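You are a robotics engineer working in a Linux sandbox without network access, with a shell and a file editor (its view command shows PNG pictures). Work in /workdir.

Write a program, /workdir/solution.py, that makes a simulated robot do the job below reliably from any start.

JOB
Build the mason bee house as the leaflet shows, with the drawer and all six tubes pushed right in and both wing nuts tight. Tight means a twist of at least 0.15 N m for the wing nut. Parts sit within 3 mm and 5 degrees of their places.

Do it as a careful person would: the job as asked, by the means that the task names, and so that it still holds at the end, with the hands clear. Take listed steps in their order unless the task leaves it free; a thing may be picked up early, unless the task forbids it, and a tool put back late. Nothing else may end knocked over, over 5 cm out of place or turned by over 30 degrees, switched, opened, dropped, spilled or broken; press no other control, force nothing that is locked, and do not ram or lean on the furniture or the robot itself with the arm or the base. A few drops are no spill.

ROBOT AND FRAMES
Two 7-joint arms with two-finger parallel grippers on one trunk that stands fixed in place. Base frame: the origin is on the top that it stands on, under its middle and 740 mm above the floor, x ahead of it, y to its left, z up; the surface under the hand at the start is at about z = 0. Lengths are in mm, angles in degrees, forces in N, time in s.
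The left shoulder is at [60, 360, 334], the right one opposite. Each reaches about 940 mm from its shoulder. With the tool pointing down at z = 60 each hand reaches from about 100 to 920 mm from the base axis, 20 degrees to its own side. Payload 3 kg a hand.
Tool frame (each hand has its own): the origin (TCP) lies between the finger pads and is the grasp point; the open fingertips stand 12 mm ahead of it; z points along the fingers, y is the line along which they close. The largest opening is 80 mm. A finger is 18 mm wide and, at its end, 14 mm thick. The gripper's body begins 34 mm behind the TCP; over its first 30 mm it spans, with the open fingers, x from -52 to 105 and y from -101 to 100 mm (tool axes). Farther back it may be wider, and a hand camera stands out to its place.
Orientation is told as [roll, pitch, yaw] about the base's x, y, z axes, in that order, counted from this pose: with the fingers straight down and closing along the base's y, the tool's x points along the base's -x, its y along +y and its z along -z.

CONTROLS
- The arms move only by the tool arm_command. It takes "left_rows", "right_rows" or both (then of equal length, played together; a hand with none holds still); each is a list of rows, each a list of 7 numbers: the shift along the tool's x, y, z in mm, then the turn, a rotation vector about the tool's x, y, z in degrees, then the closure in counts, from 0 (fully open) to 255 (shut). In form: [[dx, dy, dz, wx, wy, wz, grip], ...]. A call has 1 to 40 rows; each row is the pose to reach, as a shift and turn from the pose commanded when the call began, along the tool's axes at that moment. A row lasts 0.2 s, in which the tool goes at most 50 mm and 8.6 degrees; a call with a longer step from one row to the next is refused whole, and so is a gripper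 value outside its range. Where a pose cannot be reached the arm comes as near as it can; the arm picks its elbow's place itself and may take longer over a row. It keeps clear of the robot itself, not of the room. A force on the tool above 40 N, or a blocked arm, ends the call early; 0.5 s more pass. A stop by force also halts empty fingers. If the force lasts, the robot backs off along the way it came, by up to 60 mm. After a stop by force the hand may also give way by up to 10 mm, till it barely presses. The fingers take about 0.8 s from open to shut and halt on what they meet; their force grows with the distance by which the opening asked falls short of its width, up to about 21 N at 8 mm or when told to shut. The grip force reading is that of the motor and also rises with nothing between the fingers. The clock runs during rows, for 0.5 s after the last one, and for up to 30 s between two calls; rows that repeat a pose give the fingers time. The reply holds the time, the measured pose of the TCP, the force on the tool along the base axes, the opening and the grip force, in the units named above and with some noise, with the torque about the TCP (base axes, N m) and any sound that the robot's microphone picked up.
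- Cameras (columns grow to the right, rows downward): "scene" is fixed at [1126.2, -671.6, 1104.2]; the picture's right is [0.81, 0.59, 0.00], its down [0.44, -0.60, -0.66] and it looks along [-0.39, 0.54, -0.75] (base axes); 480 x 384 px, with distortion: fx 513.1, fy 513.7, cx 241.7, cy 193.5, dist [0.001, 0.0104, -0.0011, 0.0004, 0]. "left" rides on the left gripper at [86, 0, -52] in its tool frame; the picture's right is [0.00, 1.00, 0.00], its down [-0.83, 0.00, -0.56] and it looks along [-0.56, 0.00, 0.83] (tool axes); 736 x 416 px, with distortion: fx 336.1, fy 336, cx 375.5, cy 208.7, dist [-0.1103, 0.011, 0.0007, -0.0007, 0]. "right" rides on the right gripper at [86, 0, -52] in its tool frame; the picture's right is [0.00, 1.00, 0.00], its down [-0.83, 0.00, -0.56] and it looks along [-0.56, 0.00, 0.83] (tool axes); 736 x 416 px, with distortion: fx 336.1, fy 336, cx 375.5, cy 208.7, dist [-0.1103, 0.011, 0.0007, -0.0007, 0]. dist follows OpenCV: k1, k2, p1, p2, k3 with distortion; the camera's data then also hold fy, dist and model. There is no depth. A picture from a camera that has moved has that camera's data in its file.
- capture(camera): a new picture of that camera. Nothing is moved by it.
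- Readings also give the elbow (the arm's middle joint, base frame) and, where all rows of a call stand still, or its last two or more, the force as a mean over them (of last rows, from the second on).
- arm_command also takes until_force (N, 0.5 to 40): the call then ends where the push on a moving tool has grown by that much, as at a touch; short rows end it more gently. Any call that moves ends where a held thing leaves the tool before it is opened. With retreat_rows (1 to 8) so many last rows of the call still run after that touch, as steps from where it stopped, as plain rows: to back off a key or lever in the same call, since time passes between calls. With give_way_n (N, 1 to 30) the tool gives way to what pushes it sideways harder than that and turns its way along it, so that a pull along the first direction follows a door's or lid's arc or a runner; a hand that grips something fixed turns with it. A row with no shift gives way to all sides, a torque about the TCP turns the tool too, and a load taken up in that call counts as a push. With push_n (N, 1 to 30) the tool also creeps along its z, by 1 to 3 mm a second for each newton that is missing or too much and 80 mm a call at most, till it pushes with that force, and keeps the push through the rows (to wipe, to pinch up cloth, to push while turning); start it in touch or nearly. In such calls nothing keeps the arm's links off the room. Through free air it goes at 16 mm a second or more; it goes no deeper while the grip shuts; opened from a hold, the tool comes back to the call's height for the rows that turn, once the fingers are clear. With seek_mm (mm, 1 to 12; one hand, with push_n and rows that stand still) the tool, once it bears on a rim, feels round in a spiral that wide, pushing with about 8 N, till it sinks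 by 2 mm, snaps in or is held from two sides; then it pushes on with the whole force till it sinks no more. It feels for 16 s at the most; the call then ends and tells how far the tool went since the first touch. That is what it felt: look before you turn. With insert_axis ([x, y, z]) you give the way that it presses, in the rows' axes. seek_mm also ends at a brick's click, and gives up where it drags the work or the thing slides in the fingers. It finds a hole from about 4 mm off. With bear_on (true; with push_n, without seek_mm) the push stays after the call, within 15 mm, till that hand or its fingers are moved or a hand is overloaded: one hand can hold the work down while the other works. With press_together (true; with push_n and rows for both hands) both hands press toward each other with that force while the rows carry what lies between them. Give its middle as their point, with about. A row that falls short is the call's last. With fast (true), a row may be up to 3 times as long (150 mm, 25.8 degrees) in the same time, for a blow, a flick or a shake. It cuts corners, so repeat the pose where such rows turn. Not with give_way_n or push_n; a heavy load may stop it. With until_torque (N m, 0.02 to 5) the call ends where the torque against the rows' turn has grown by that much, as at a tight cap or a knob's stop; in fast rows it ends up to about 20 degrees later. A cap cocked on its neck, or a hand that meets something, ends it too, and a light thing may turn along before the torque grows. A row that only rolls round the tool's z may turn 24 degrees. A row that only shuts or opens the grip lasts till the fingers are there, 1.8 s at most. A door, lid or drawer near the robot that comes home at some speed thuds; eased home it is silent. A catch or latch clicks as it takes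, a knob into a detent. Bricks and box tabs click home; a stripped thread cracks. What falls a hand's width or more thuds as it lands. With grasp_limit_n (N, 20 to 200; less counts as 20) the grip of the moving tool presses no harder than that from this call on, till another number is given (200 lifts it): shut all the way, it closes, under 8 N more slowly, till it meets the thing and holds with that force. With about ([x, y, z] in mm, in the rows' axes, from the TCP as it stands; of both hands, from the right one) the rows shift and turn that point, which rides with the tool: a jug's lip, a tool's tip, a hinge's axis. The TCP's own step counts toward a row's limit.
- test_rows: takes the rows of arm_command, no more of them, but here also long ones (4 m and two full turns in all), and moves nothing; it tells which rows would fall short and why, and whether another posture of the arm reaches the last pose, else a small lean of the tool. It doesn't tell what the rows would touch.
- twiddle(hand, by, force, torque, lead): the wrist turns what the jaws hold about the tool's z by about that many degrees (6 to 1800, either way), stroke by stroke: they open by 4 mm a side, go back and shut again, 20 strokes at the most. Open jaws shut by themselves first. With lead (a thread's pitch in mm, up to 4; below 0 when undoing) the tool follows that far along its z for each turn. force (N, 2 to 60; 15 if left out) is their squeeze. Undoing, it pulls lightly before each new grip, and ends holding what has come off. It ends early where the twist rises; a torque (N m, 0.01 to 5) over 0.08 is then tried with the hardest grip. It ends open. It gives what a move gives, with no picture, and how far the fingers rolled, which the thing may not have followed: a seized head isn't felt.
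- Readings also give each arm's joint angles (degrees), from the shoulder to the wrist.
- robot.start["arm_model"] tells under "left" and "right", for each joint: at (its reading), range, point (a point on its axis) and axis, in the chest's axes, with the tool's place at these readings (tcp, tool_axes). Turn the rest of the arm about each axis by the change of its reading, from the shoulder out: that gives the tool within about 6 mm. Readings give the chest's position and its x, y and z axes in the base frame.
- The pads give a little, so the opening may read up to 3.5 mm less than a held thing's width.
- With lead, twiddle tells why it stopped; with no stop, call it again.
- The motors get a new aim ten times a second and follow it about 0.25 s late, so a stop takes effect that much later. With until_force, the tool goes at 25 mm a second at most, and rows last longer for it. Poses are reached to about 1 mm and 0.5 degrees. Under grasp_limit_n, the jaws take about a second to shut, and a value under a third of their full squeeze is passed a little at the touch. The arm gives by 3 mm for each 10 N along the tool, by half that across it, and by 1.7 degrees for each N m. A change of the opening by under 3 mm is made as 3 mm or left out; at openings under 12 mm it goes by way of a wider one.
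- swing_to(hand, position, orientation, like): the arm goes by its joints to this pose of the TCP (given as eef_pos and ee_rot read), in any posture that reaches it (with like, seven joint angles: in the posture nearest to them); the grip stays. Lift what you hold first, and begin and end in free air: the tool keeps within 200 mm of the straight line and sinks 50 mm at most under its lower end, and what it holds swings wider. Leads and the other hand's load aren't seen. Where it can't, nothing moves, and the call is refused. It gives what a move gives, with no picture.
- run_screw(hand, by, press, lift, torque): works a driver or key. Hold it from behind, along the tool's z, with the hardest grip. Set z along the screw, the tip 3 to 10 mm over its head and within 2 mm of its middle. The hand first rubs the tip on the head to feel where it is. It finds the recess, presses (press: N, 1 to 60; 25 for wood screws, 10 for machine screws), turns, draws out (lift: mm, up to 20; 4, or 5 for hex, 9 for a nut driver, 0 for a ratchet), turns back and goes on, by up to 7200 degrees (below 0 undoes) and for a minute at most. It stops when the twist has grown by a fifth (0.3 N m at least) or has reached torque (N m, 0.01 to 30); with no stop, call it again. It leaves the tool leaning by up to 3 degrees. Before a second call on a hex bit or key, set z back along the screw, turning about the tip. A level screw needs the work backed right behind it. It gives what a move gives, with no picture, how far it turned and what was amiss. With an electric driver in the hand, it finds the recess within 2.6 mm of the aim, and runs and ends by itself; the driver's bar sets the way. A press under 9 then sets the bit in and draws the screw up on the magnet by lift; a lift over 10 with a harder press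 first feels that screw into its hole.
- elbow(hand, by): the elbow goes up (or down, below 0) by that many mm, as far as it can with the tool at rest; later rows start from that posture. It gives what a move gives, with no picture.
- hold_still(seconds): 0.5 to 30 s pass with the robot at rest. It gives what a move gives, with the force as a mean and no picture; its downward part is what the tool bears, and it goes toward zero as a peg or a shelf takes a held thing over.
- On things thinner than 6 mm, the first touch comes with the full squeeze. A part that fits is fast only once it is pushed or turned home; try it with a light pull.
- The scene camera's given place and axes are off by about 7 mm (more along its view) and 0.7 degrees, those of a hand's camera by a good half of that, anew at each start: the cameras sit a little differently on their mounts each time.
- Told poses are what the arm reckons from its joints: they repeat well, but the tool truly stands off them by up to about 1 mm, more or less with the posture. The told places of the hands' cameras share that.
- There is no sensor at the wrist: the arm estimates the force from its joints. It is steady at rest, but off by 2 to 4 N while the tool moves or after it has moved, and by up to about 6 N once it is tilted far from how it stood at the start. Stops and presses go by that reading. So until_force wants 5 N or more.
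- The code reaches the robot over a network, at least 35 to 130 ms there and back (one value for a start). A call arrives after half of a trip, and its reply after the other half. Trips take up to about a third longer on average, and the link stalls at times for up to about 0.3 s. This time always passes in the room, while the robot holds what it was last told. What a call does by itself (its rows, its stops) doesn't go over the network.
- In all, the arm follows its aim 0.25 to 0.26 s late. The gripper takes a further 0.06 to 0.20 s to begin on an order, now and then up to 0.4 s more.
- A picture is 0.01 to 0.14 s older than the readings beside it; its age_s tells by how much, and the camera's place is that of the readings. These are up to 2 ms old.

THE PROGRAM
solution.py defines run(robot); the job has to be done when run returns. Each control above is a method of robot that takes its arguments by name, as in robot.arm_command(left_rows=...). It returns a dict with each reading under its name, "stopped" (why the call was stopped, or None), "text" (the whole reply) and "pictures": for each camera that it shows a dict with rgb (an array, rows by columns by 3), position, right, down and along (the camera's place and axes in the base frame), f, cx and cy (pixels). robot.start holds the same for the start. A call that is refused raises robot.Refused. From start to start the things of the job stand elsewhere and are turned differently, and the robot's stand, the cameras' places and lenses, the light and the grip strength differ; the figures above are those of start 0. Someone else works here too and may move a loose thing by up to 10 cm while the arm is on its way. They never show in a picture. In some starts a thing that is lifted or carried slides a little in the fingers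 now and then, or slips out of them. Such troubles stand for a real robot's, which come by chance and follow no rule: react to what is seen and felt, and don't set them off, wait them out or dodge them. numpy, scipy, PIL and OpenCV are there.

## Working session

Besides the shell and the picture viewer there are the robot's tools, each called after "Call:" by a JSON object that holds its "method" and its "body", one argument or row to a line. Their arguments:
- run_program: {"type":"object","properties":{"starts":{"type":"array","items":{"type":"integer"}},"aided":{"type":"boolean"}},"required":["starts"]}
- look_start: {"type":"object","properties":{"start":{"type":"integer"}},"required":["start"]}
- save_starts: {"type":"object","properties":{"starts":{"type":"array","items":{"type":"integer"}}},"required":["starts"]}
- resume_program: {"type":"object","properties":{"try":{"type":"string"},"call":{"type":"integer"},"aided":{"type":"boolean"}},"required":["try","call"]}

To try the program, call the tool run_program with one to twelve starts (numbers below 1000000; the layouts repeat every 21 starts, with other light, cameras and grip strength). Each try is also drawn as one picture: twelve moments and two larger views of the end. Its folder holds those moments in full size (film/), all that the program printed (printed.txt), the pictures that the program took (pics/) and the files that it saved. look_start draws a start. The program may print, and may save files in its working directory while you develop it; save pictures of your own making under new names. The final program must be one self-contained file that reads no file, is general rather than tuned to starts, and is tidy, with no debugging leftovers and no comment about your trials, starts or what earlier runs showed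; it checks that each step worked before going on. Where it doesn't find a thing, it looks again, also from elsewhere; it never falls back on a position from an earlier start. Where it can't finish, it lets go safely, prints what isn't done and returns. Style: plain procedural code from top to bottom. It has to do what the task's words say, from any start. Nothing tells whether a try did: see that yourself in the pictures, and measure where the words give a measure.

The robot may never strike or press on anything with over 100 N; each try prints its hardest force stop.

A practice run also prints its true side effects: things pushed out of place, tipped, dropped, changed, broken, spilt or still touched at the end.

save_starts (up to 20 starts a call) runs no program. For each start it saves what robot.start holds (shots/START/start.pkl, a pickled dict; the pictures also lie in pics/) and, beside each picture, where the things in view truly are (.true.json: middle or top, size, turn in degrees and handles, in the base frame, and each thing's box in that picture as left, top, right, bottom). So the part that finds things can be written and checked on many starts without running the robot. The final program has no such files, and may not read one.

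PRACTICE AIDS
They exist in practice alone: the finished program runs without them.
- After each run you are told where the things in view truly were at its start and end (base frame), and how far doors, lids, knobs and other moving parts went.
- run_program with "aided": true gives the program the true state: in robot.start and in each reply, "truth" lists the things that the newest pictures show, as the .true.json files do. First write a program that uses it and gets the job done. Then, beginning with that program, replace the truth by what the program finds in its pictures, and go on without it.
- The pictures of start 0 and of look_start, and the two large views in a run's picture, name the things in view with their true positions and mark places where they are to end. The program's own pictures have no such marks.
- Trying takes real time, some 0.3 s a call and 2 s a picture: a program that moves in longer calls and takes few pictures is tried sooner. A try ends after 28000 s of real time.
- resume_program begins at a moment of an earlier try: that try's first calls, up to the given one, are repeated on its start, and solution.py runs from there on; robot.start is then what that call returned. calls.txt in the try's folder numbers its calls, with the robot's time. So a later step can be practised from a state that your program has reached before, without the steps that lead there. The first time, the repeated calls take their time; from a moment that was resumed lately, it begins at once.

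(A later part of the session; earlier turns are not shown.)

View /tmp/a.png

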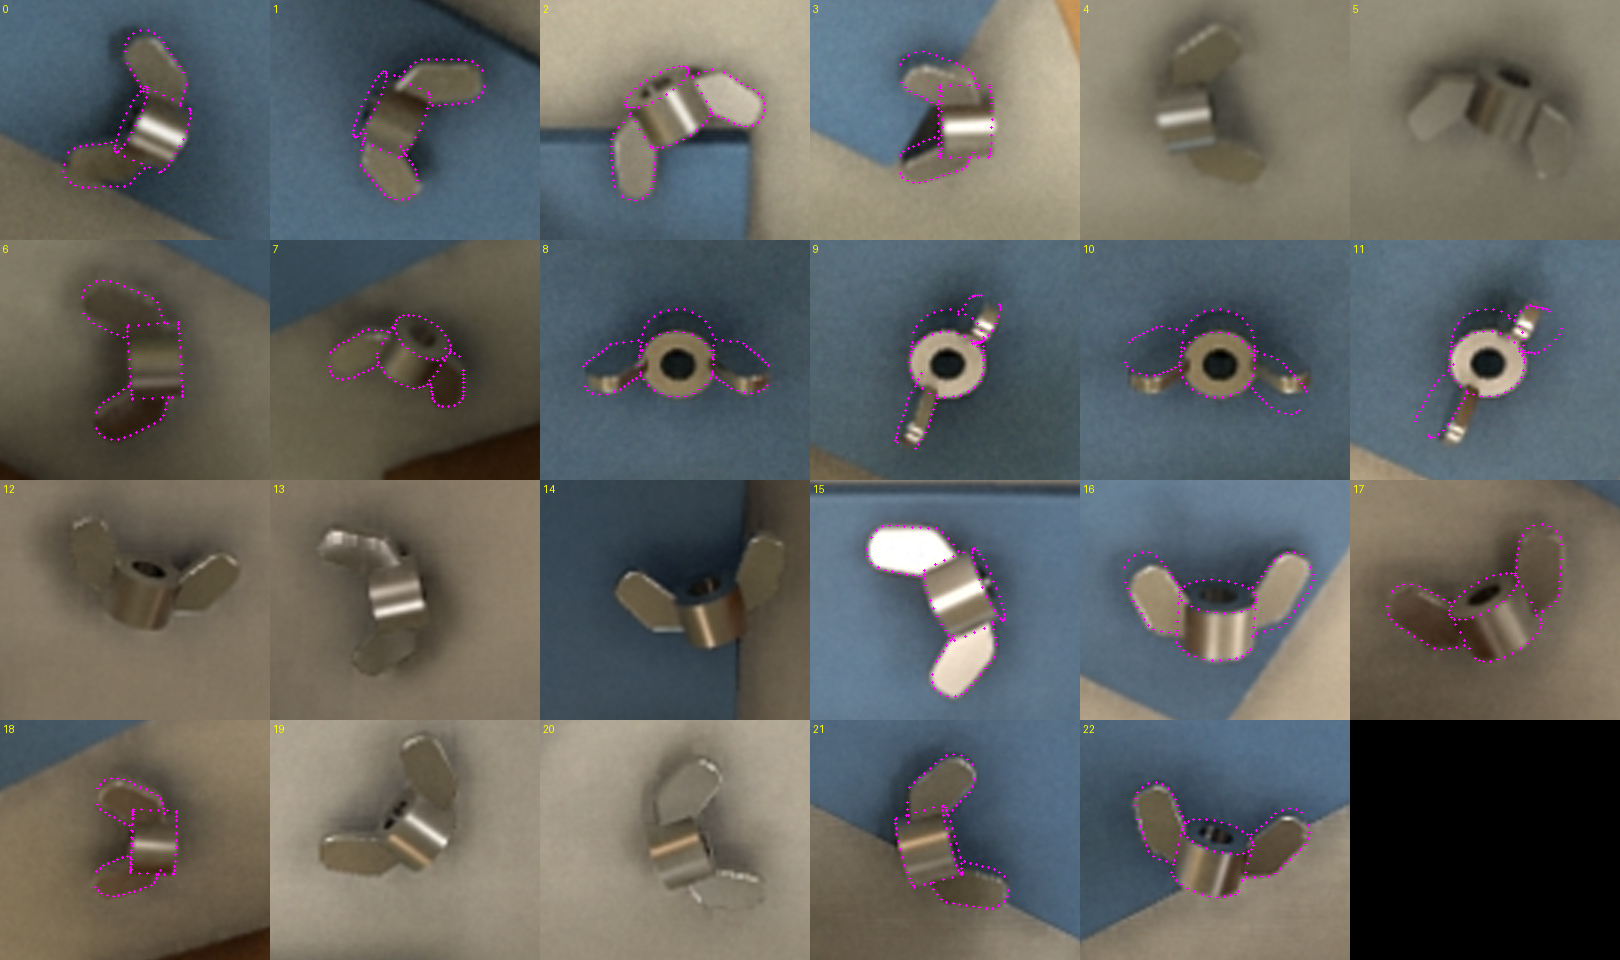

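```bash
cd /workdir && wc -l src/*.py dev/*.py && cat src/a_base.py src/b_arm.py
```

```text
  220 src/a_base.py
  278 src/b_arm.py
  192 src/c_eye.py
  231 src/d_find.py
  175 src/e_plan.py
  129 src/f_look.py
  140 src/g_hand.py
   77 dev/base0.py
    3 dev/crops.py
   90 dev/dims.py
   10 dev/dims2.py
   65 dev/hooks.py
   46 dev/lib.py
   24 dev/m3.py
   33 dev/m4.py
   15 dev/o_nut.py
   16 dev/o_plan.py
   25 dev/o_why.py
   11 dev/sheet.py
   18 dev/t1.py
   18 dev/t2.py
   11 dev/t3.py
   26 dev/t4.py
   15 dev/t5.py
    7 dev/t6.py
   11 dev/t_survey.py
   19 dev/truth.py
   66 dev/vis0.py
 1971 total
"""Builds the mason bee house: drawer, nest block, six tubes, bird guard, roof and two wing nuts.

Things are found in the hand cameras' pictures by fitting edge models of them. Lengths are in mm,
angles in degrees, and poses are 4 x 4 matrices in the base frame unless said otherwise.
"""
import cv2
import numpy as np
from scipy.spatial.transform import Rotation

HANDS = ("left", "right")
TUBES = tuple(f"tube {i}" for i in range(1, 7))
NUTS = ("nut 1", "nut 2")
SPOTS = ("spot 1", "spot 2")        # where the nuts seem to lie, till they are seen from nearby
BOARDS = ("tube board", "roof board")

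ROBOT = {}      # the robot, its arm models and its newest readings
GRIP = {}       # hand -> closure last asked for
MOUNT = {}      # hand -> correction of its camera's told pose
WHITE = {}      # hand -> the tint in which its camera shows the table
PLACE = {}      # thing -> its pose, as last seen
HELD = {}       # hand -> (thing, its pose in the tool frame)
FITTED = {}     # part that is built in -> its pose in the shell's frame
HOLDING = set()     # the hands that hold the house still


# ---------------------------------------------------------------- poses

def shift(x, y, z):
    pose = np.eye(4)
    pose[:3, 3] = x, y, z
    return pose


def turn(x, y, z):
    """The turn by a rotation vector."""
    pose = np.eye(4)
    pose[:3, :3] = cv2.Rodrigues(np.radians(np.array([x, y, z], float)))[0]
    return pose


def flat(x, y, z, yaw):
    return shift(x, y, z) @ turn(0, 0, yaw)


def inverse(pose):
    back = np.eye(4)
    back[:3, :3] = pose[:3, :3].T
    back[:3, 3] = -pose[:3, 3] @ pose[:3, :3]
    return back


def apply(pose, points):
    return np.asarray(points, float) @ pose[:3, :3].T + pose[:3, 3]


def turn_of(pose):
    return np.degrees(cv2.Rodrigues(np.ascontiguousarray(pose[:3, :3]))[0].ravel())


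def yaw_of(pose):
    return np.degrees(np.arctan2(pose[1, 0], pose[0, 0]))


def lean_of(pose):
    return np.degrees(np.arccos(np.clip(pose[2, 2], -1, 1)))


def wrap(angle):
    return (angle + 180) % 360 - 180


def apart(a, b):
    """Distance and angle between two poses."""
    step = inverse(a) @ b
    return np.linalg.norm(step[:3, 3]), np.linalg.norm(turn_of(step))


def between(a, b, share):
    step = inverse(a) @ b
    return a @ shift(*step[:3, 3] * share) @ turn(*turn_of(step) * share)


def raised(pose, by):
    return shift(0, 0, by) @ pose


DOWN = turn(0, 180, 0)


def aimed(heading, lean):
    """The tool's turn with its camera on the heading's side and the fingers leaning that way from straight down."""
    return turn(0, 0, heading + 180) @ turn(0, lean, 0) @ DOWN


# ---------------------------------------------------------------- the things' shapes
# Each stands on z = 0 with its front toward -y. A box is (x0, x1, y0, y1, z0, z1), a ring is
# (middle, axis, radius), a rod is (middle, axis, radius, half length), and a plate is (outline, half thickness).

def mirrored(boxes):
    return boxes + [(-b[1], -b[0], *b[2:]) for b in boxes]


def in_boxes(points, boxes):
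    return ((points[:, None] > boxes[:, :, 0]) & (points[:, None] < boxes[:, :, 1])).all(2).any(1)


def box_edges(boxes, step):
    """Points on the edges of a body made of boxes, and the edges' directions."""
    points, ways = [np.zeros((0, 3))], [np.zeros((0, 3))]
    for box in boxes:
        for axis in range(3):
            u, v = (axis + 1) % 3, (axis + 2) % 3
            length = box[axis, 1] - box[axis, 0] - 2
            count = int(length // step)
            for corner in np.ndindex(2, 2):
                edge = np.zeros((count, 3))
                edge[:, axis] = box[axis, 0] + 1 + (np.arange(count) + 0.5) * length / max(count, 1)
                edge[:, u], edge[:, v] = box[u, corner[0]], box[v, corner[1]]
                solid = sum(in_boxes(edge + a * np.eye(3)[u] + b * np.eye(3)[v], boxes).astype(int)
                            for a in (-0.2, 0.2) for b in (-0.2, 0.2))
                points.append(edge[solid % 2 == 1])
                ways.append(np.tile(np.eye(3)[axis], (len(points[-1]), 1)))
    return np.vstack(points), np.vstack(ways)


def ring_edges(middle, axis, radius, count=16):
    angle = np.arange(count) * 2 * np.pi / count
    u, v = np.eye(3)[(axis + 1) % 3], np.eye(3)[(axis + 2) % 3]
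    out = np.outer(np.cos(angle), u) + np.outer(np.sin(angle), v)
    return np.array(middle) + radius * out, np.cross(np.eye(3)[axis], out)


def line_edges(corners, step):
    corners = np.array(corners, float)
    points, ways = [], []
    for a, b in zip(corners, corners[1:]):
        length = np.linalg.norm(b - a)
        count = max(1, int(length // step))
        points.append(a + np.outer((np.arange(count) + 0.5) / count, b - a))
        ways.append(np.tile((b - a) / length, (count, 1)))
    return np.vstack(points), np.vstack(ways)


def skin(boxes, step):
    """Points all over the faces of boxes."""
    points = []
    for box in np.array(boxes, float).reshape(-1, 3, 2):
        grid = np.meshgrid(*[np.linspace(a, b, int(np.ceil((b - a) / step)) + 1) for a, b in box])
        grid = np.stack(grid, -1).reshape(-1, 3)
        points.append(grid[((grid == box[:, 0]) | (grid == box[:, 1])).any(1)])
    return np.vstack(points)


def shape(boxes=(), rings=(), rods=(), lines=(), plates=(), bulk=(), step=4):
    """Boxes, rings, rods, lines and plates give a thing's edges; boxes and bulk are what takes up room."""
    boxes = np.array(boxes, float).reshape(-1, 3, 2)
    solid = np.vstack([boxes, np.array(bulk, float).reshape(-1, 3, 2)])
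    edges = [box_edges(boxes, step)] + [ring_edges(*r) for r in rings] + [line_edges(c, step) for c in lines]
    low, high = solid[:, :, 0].min(0), solid[:, :, 1].max(0)
    return {"boxes": boxes, "solid": solid, "rods": rods, "plates": [(*line_edges(c, step), half) for c, half in plates],
            "low": low, "high": high, "middle": (low + high) / 2,
            "points": np.vstack([e[0] for e in edges]), "ways": np.vstack([e[1] for e in edges]),
            "skin": skin(solid, 15)}


HOLES = [(x, -50, z) for z in (18, 48) for x in (-34, 0, 34)]
WING = [(6.5, 0, 2.4), (12, 0, 3.8), (16, 0, 11), (16.7, 0, 13.4), (15.4, 0, 16), (12.8, 0, 17), (10.3, 0, 15.6),
        (6.2, 0, 9.5)]
SHAPES = {
    "shell": shape(
        boxes=[(-75, 75, 70.5, 82.5, 0, 135), (-61.2, 61.2, -82.5, 70.5, 0, 11.5), (-61.2, 61.2, -82.5, 70.5, 40, 47.5),
               (-61.2, 61.2, -38, -32.2, 47.5, 52.5)]
        + mirrored([(67.2, 75, -82.5, 70.5, 0, 135), (61.2, 67.2, -82.5, 70.5, 0, 47.5),
                    (61.2, 67.2, -82.5, -75.5, 47.5, 135), (61.2, 67.2, -68, 70.5, 47.5, 135)]),
        bulk=mirrored([(65, 71, -9, -3, 135, 156)])),
    "drawer": shape(
        boxes=[(-59.7, 59.7, -30, -23, 0, 25.6), (-59.7, 59.7, 43.2, 48.4, 0, 23.8), (-54.6, 54.6, -23, 43.2, 0, 4),
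               (-7, 7, -48.5, -30, 6.5, 19.5)] + mirrored([(54.6, 59.7, -23, 43.2, 0, 23.8)]), step=3),
    "block": shape(boxes=[(-59.8, 59.8, -50, 50, 0, 66), (-8.9, 8.9, -34.3, 34.3, 66, 83.2)],
                   rings=[(hole, 1, 6.85) for hole in HOLES], step=3),
    "tube": shape(rods=[((0, 0, 0), 1, 6.5, 60)], bulk=[(-6.5, 6.5, -60, 60, -6.5, 6.5)]),
    "guard": shape(boxes=[(-66, 66, -3, 3, 0, 9), (-66, 66, -3, 3, 78, 87)] + mirrored([(57, 66, -3, 3, 9, 78)]), step=3),
    "roof": shape(boxes=[(-90, 90, -95, 95, 0, 10), (-10, 10, -95, 95, 10, 25.5)],
                  rings=[((x, 0, 10), 2, 4) for x in (-68, 68)]),
    "nut": shape(rods=[((0, 0, 4.6), 2, 6.8, 4.6)], plates=[(WING, 1.7), ([(-x, y, z) for x, y, z in WING[::-1]], 1.7)],
                 bulk=[(-7, 7, -7, 7, 0, 9.2), (-16.7, 16.7, -2, 2, 3, 17)], step=1.2),
    "spot": shape(bulk=[(-20, 20, -20, 20, 0, 17)]),
    "stand": shape(bulk=mirrored([(33, 57, -11, 11, 0, 18)])),
    "rack": shape(bulk=[(-96, 96, y - 4, y + 4, 8, 22) for y in (-128, -48)]),
    "tube board": shape(boxes=[(-105, 105, -155, 155, 0, 7.5)], step=6),
    "roof board": shape(boxes=[(-120, 120, -160, 160, 0, 7.5)], step=6),
    "leaflet": shape(lines=[[(-200, 0, z), (200, 0, z)] for z in (0, 99, 190)]
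                     + [[(68, 0, 14), (132, 0, 14), (132, 0, 85), (68, 0, 85), (68, 0, 14)]],
                     bulk=[(-212, 212, 0, 60, 0, 302)], step=6),
}


def kind_of(name):
    return name.rstrip("0123456789 ")


def shape_of(name):
    return SHAPES[kind_of(name)]


def middle_of(name):
    return apply(PLACE[name], shape_of(name)["middle"])


def finger_boxes(gap):
    """The two fingers in the tool frame, as steps from the tips to the gripper's body."""
    steps = [(9, 0, 13.5, -6, 12), (10, 0, 19, -13, -6), (10, 5, 24, -20, -13), (11, 6, 28, -34, -20)]
    boxes = [(-w, w, gap / 2 + a, gap / 2 + b, z0, z1) for w, a, b, z0, z1 in steps]
    return np.array(boxes + [(b[0], b[1], -b[3], -b[2], b[4], b[5]) for b in boxes], float).reshape(-1, 3, 2)


HAND_SKIN = np.vstack([
    skin([(-19, 19, -102, 102, -108, -34), (-55, -19, -18, 18, -84, -44), (-25, 25, -98, 98, -152, -112)], 11),
    apply(shift(92, 0, -65) @ turn(0, -34, 0), skin([(-14, 14, -15, 15, -13, 13)], 10)),
    line_edges([(25, 0, -88), (80, 0, -68)], 8)[0]])


# ---------------------------------------------------------------- reach and clearance

def tool_of(hand):
    now = ROBOT["now"]
    pose = shift(*now[hand + "_eef_pos"])
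    pose[:3, :3] = Rotation.from_euler("xyz", now[hand + "_ee_rot"], degrees=True).as_matrix()
    return pose @ DOWN


def joints_of(hand):
    return np.array(ROBOT["now"][hand + "_joint angles"])


def gap_of(hand):
    return ROBOT["now"][hand + "_finger_gap"]


def read_arm(start, hand):
    model = start["arm_model"][hand]
    chest = shift(*start["chest position"])
    chest[:3, :3] = np.array(start["chest axes"]).T
    tool = shift(*model["tcp"])
    tool[:3, :3] = Rotation.from_matrix(np.array(model["tool_axes"]).T).as_matrix()
    axes = np.array(model["axis"]) @ chest[:3, :3].T
    return {"at": np.array(model["at"]), "range": np.array(model["range"]), "tool": chest @ tool,
            "points": apply(chest, model["point"]), "axes": axes / np.linalg.norm(axes, axis=1)[:, None]}


def forward(hand, joints):
    """The tool's pose, and a point and the axis of each joint."""
    arm = ROBOT[hand]
    spin, move = np.eye(3), np.zeros(3)
    points, axes = np.zeros((7, 3)), np.zeros((7, 3))
    for i, angle in enumerate(np.radians(joints - arm["at"])):
        points[i], axes[i] = spin @ arm["points"][i] + move, spin @ arm["axes"][i]
        spin = spin @ cv2.Rodrigues(arm["axes"][i] * angle)[0]
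        move = points[i] - spin @ arm["points"][i]
    pose = shift(*move)
    pose[:3, :3] = spin
    return pose @ arm["tool"], points, axes


def first_guess(hand, pose):
    """The start's posture, with the shoulder and the last joint turned toward the pose."""
    arm = ROBOT[hand]
    joints = arm["at"].copy()
    have, want = arm["tool"][:3, 3] - arm["points"][0], apply(pose, (0, 0, -200)) - arm["points"][0]
    joints[0] += arm["axes"][0][2] * wrap(np.degrees(np.arctan2(want[1], want[0]) - np.arctan2(have[1], have[0])))
    tool, _, axes = forward(hand, joints)
    step = inverse(tool) @ pose
    twist = np.degrees(np.arctan2(step[1, 0] - step[0, 1], step[0, 0] + step[1, 1]))
    joints[6] += twist * np.sign(axes[6] @ tool[:3, 2])
    return joints


def solve(hand, pose, seed=None, spare=5):
    """Joint angles that reach the pose and keep off their limits, or None. With a seed, those next to it."""
    limits = ROBOT[hand]["range"] + [spare, -spare]
    limits[3] = 30 + 2 * spare, limits[3, 1] + 0.7 * spare
    joints = first_guess(hand, pose) if seed is None else seed.copy()
    for round_ in range(40):
        if seed is None:
            joints[6] = limits[6].mean() + wrap(joints[6] - limits[6].mean())
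        tool, points, axes = forward(hand, joints)
        error = np.r_[(pose[:3, 3] - tool[:3, 3]) / 300, np.radians(turn_of(pose @ inverse(tool)))]
        size = np.linalg.norm(error)
        if size < 0.001 and (seed is not None or round_ > 5):
            return joints if ((joints >= limits[:, 0]) & (joints <= limits[:, 1])).all() else None
        if round_ > 16 and size > 0.04:
            break
        slope = np.vstack([np.cross(axes, tool[:3, 3] - points).T / 300, axes.T])
        undo = slope.T @ np.linalg.inv(slope @ slope.T + 0.001 * np.eye(6))
        step = undo @ error * min(1, 0.5 / max(size, 1e-9))
        if seed is None and round_ < 8:
            wish = np.radians(np.clip(joints, limits[:, 0] + 20, limits[:, 1] - 20) - joints)
            wish[2] -= np.radians(joints[2])
            step += 0.7 * (wish - undo @ (slope @ wish))
        joints = joints + np.degrees(step) * min(1, 0.6 / max(np.abs(step).max(), 1e-9))
    return None


def arm_balls(hand, joints):
    """Balls that cover the wrist and the forearm, and their radii."""
    tool, points, _ = forward(hand, joints)
    head = apply(tool, [(0, 0, -140), (0, 0, -190), (0, 0, -235)])
    link = [(head[2] + points[4]) / 2] + [points[4] + (points[3] - points[4]) * s for s in np.linspace(0, 1, 7)]
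    return np.vstack([head, link]), np.array([50, 52, 55, 62] + [78] * 7, float)


def body_balls(hand, joints):
    """Balls that cover a whole arm with its hand, and their radii."""
    tool, points, _ = forward(hand, joints)
    balls, radii = arm_balls(hand, joints)
    palm = apply(tool, [(0, -70, -70), (0, 0, -70), (0, 70, -70), (90, 0, -65), (0, 0, -10)])
    upper = [points[0] + (points[2] - points[0]) * s for s in (0, 0.5, 1)]
    post = [points[0] - (0, 0, down) for down in (100, 200, 300)]
    return np.vstack([balls, palm, upper, post]), np.r_[radii, 55, 58, 55, 28, 45, 105, 85, 85, 80, 75, 85]


def distances(points, skip=()):
    """How far each point is from the nearest thing that stands about, up to 120 mm."""
    nearest = np.full(len(points), 120.0)
    for name, pose in PLACE.items():
        if name in skip:
            continue
        model = shape_of(name)
        local = apply(inverse(pose), points)
        close = (np.maximum(model["low"] - local, local - model["high"]).max(1) < nearest).nonzero()[0]
        if len(close):
            out = np.maximum(model["solid"][:, :, 0] - local[close, None], local[close, None] - model["solid"][:, :, 1])
            nearest[close] = np.minimum(nearest[close], np.linalg.norm(np.maximum(out, 0), axis=2).min(1))
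    return nearest


def hand_room(pose, gap, touch=()):
    """The room round the gripper. The fingers need a third as much, and none from the things named in touch."""
    body, fingers = apply(pose, HAND_SKIN), apply(pose, skin(finger_boxes(gap), 10))
    return min(distances(body).min(), body[:, 2].min(), 3 * distances(fingers, touch).min(), 3 * fingers[:, 2].min())


def arm_room(hand, joints, other_joints):
    """The room between this arm and the things, the table and the other arm."""
    balls, radii = arm_balls(hand, joints)
    mine, my_radii = body_balls(hand, joints)
    others, their_radii = body_balls(other(hand), other_joints)
    spans = np.linalg.norm(mine[:, None] - others, axis=2) - my_radii[:, None] - their_radii
    return min((np.minimum(distances(balls), balls[:, 2]) - radii).min(), spans.min())


def load_room(name, pose, touch=()):
    return distances(apply(pose, shape_of(name)["skin"]), (name, *touch)).min()


def other(hand):
    return HANDS[1 - HANDS.index(hand)]


def busy(hand):
    return hand in HELD or hand in HOLDING


def passable(hand, poses, gap, touch=(), spare=5, room=3, other_joints=None):
    """Whether the arm can pass through some poses, with so many degrees to spare in its joints."""
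    if other_joints is None:
        other_joints = joints_of(other(hand)) if busy(other(hand)) else ROBOT[other(hand)]["parked"]
    joints = None
    for pose in poses:
        joints = solve(hand, pose, joints, spare)
        if joints is None or arm_room(hand, joints, other_joints) < spare:
            return False
    return all(hand_room(pose, gap, touch) >= room for pose in poses)


# ---------------------------------------------------------------- moving

def order(control, **arguments):
    """Calls a control, keeps its readings, and tells whether it ran to its end. A refusal gives None."""
    try:
        ROBOT["now"] = getattr(ROBOT["robot"], control)(**arguments)
    except ROBOT["robot"].Refused:
        return None
    return not ROBOT["now"]["stopped"]


def play(hand, poses, **options):
    base = tool_of(hand)
    count = 40 if max(apart(base, pose)[1] for pose in poses) < 150 else 18
    for first in range(0, len(poses), count):
        steps = [inverse(base) @ pose for pose in poses[first:first + count]]
        rows = [[*map(float, np.r_[step[:3, 3], turn_of(step)]), GRIP[hand]] for step in steps]
        if not order("arm_command", **{hand + "_rows": rows}, **options):
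            return False
        base = base @ steps[-1]
    return True


def eased(count):
    """Shares of a way that begin and end at half speed."""
    steps = np.minimum(np.minimum(np.arange(count) + 1, count - np.arange(count)), 2)
    return np.cumsum(steps) / steps.sum()


def glide(hand, goal, step=30, **options):
    """Goes straight to a pose, by so many mm a row at most."""
    start = tool_of(hand)
    length, angle = apart(start, goal)
    rows = max(length / step, angle / 7)
    return play(hand, [between(start, goal, s) for s in eased(int(np.ceil(rows)) + (rows > 0.5))], **options)


def settle(hand, goal, step=10):
    """Goes to a pose in free air and takes out what is left of the arm's lag."""
    for _ in range(3):
        length, angle = apart(tool_of(hand), goal)
        if length < 0.2 and angle < 0.15:
            break
        if not glide(hand, goal, step):
            return False
        order("hold_still", seconds=0.5)
    return True


def open_to(hand, gap):
    GRIP[hand] = int(round(255 * (1 - gap / 80)))
    order("arm_command", **{hand + "_rows": [[0, 0, 0, 0, 0, 0, GRIP[hand]]]})


def way_room(hand, stops):
    """The least room along a way given by its joint angles, for the hand, the arm and what is carried."""
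    room = 120.0
    for joints in stops:
        tool = forward(hand, joints)[0]
        room = min(room, hand_room(tool, gap_of(hand)), arm_room(hand, joints, joints_of(other(hand))) + 15)
        if hand in HELD:
            name, grasp = HELD[hand]
            points = apply(tool @ grasp, shape_of(name)["skin"])
            room = min(room, distances(points).min(), points[:, 2].min())
    return room


def follow(hand, start, goal, joints):
    """The joint angles along a straight way, or None if the arm can't follow it."""
    length, angle = apart(start, goal)
    stops = []
    for share in np.linspace(0, 1, int(max(length / 25, angle / 10)) + 2):
        joints = solve(hand, between(start, goal, share), joints, spare=1)
        if joints is None:
            return None
        stops.append(joints)
    return stops


def swing(hand, pose, joints):
    angles = Rotation.from_matrix((pose @ inverse(DOWN))[:3, :3]).as_euler("xyz", degrees=True)
    done = order("swing_to", hand=hand, position=pose[:3, 3].tolist(), orientation=angles.tolist(), like=joints.tolist())
    if done is not None:
        return done
    start = joints_of(hand)
    count = int(np.abs(joints - start).sum() / 6) + 3
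    return play(hand, [forward(hand, start + (joints - start) * s)[0] for s in eased(count)]) and glide(hand, pose)


def travel(hand, goal):
    """Takes the hand to a pose by a clear way: straight if it can, else up, across and down."""
    joints = solve(hand, goal, spare=3)
    if joints is None:
        return False
    start, now = tool_of(hand), joints_of(hand)
    need = min(20, way_room(hand, [now]) - 1, way_room(hand, [joints]) - 1)
    stops = follow(hand, start, goal, now)
    if stops and np.abs(stops[-1] - joints).max() < 12 and way_room(hand, stops) >= need:
        return glide(hand, goal)
    for height in (0, 130, 180, 230, 280, 340, 400):
        first, last = raised(start, max(0, height - start[2, 3])), raised(goal, max(0, height - goal[2, 3]))
        up, down = follow(hand, start, first, now), follow(hand, goal, last, joints)
        if not up or not down or way_room(hand, up + down) < need:
            continue
        count = int(np.abs(down[-1] - up[-1]).max() / 5) + 3
        if way_room(hand, np.linspace(up[-1], down[-1], count)) < 25:
            continue
        return ((first[2, 3] <= start[2, 3] or glide(hand, first)) and swing(hand, last, down[-1])
                and (last[2, 3] <= goal[2, 3] or glide(hand, goal)))
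    return False


PARKED = {"left": shift(400, 450, 420) @ DOWN, "right": shift(400, -450, 420) @ DOWN}


def park(hand):
    return apart(tool_of(hand), PARKED[hand])[0] < 10 or travel(hand, PARKED[hand])


def make_way(hand):
    """Parks the other hand, unless it is busy."""
    if not busy(other(hand)):
        park(other(hand))
```

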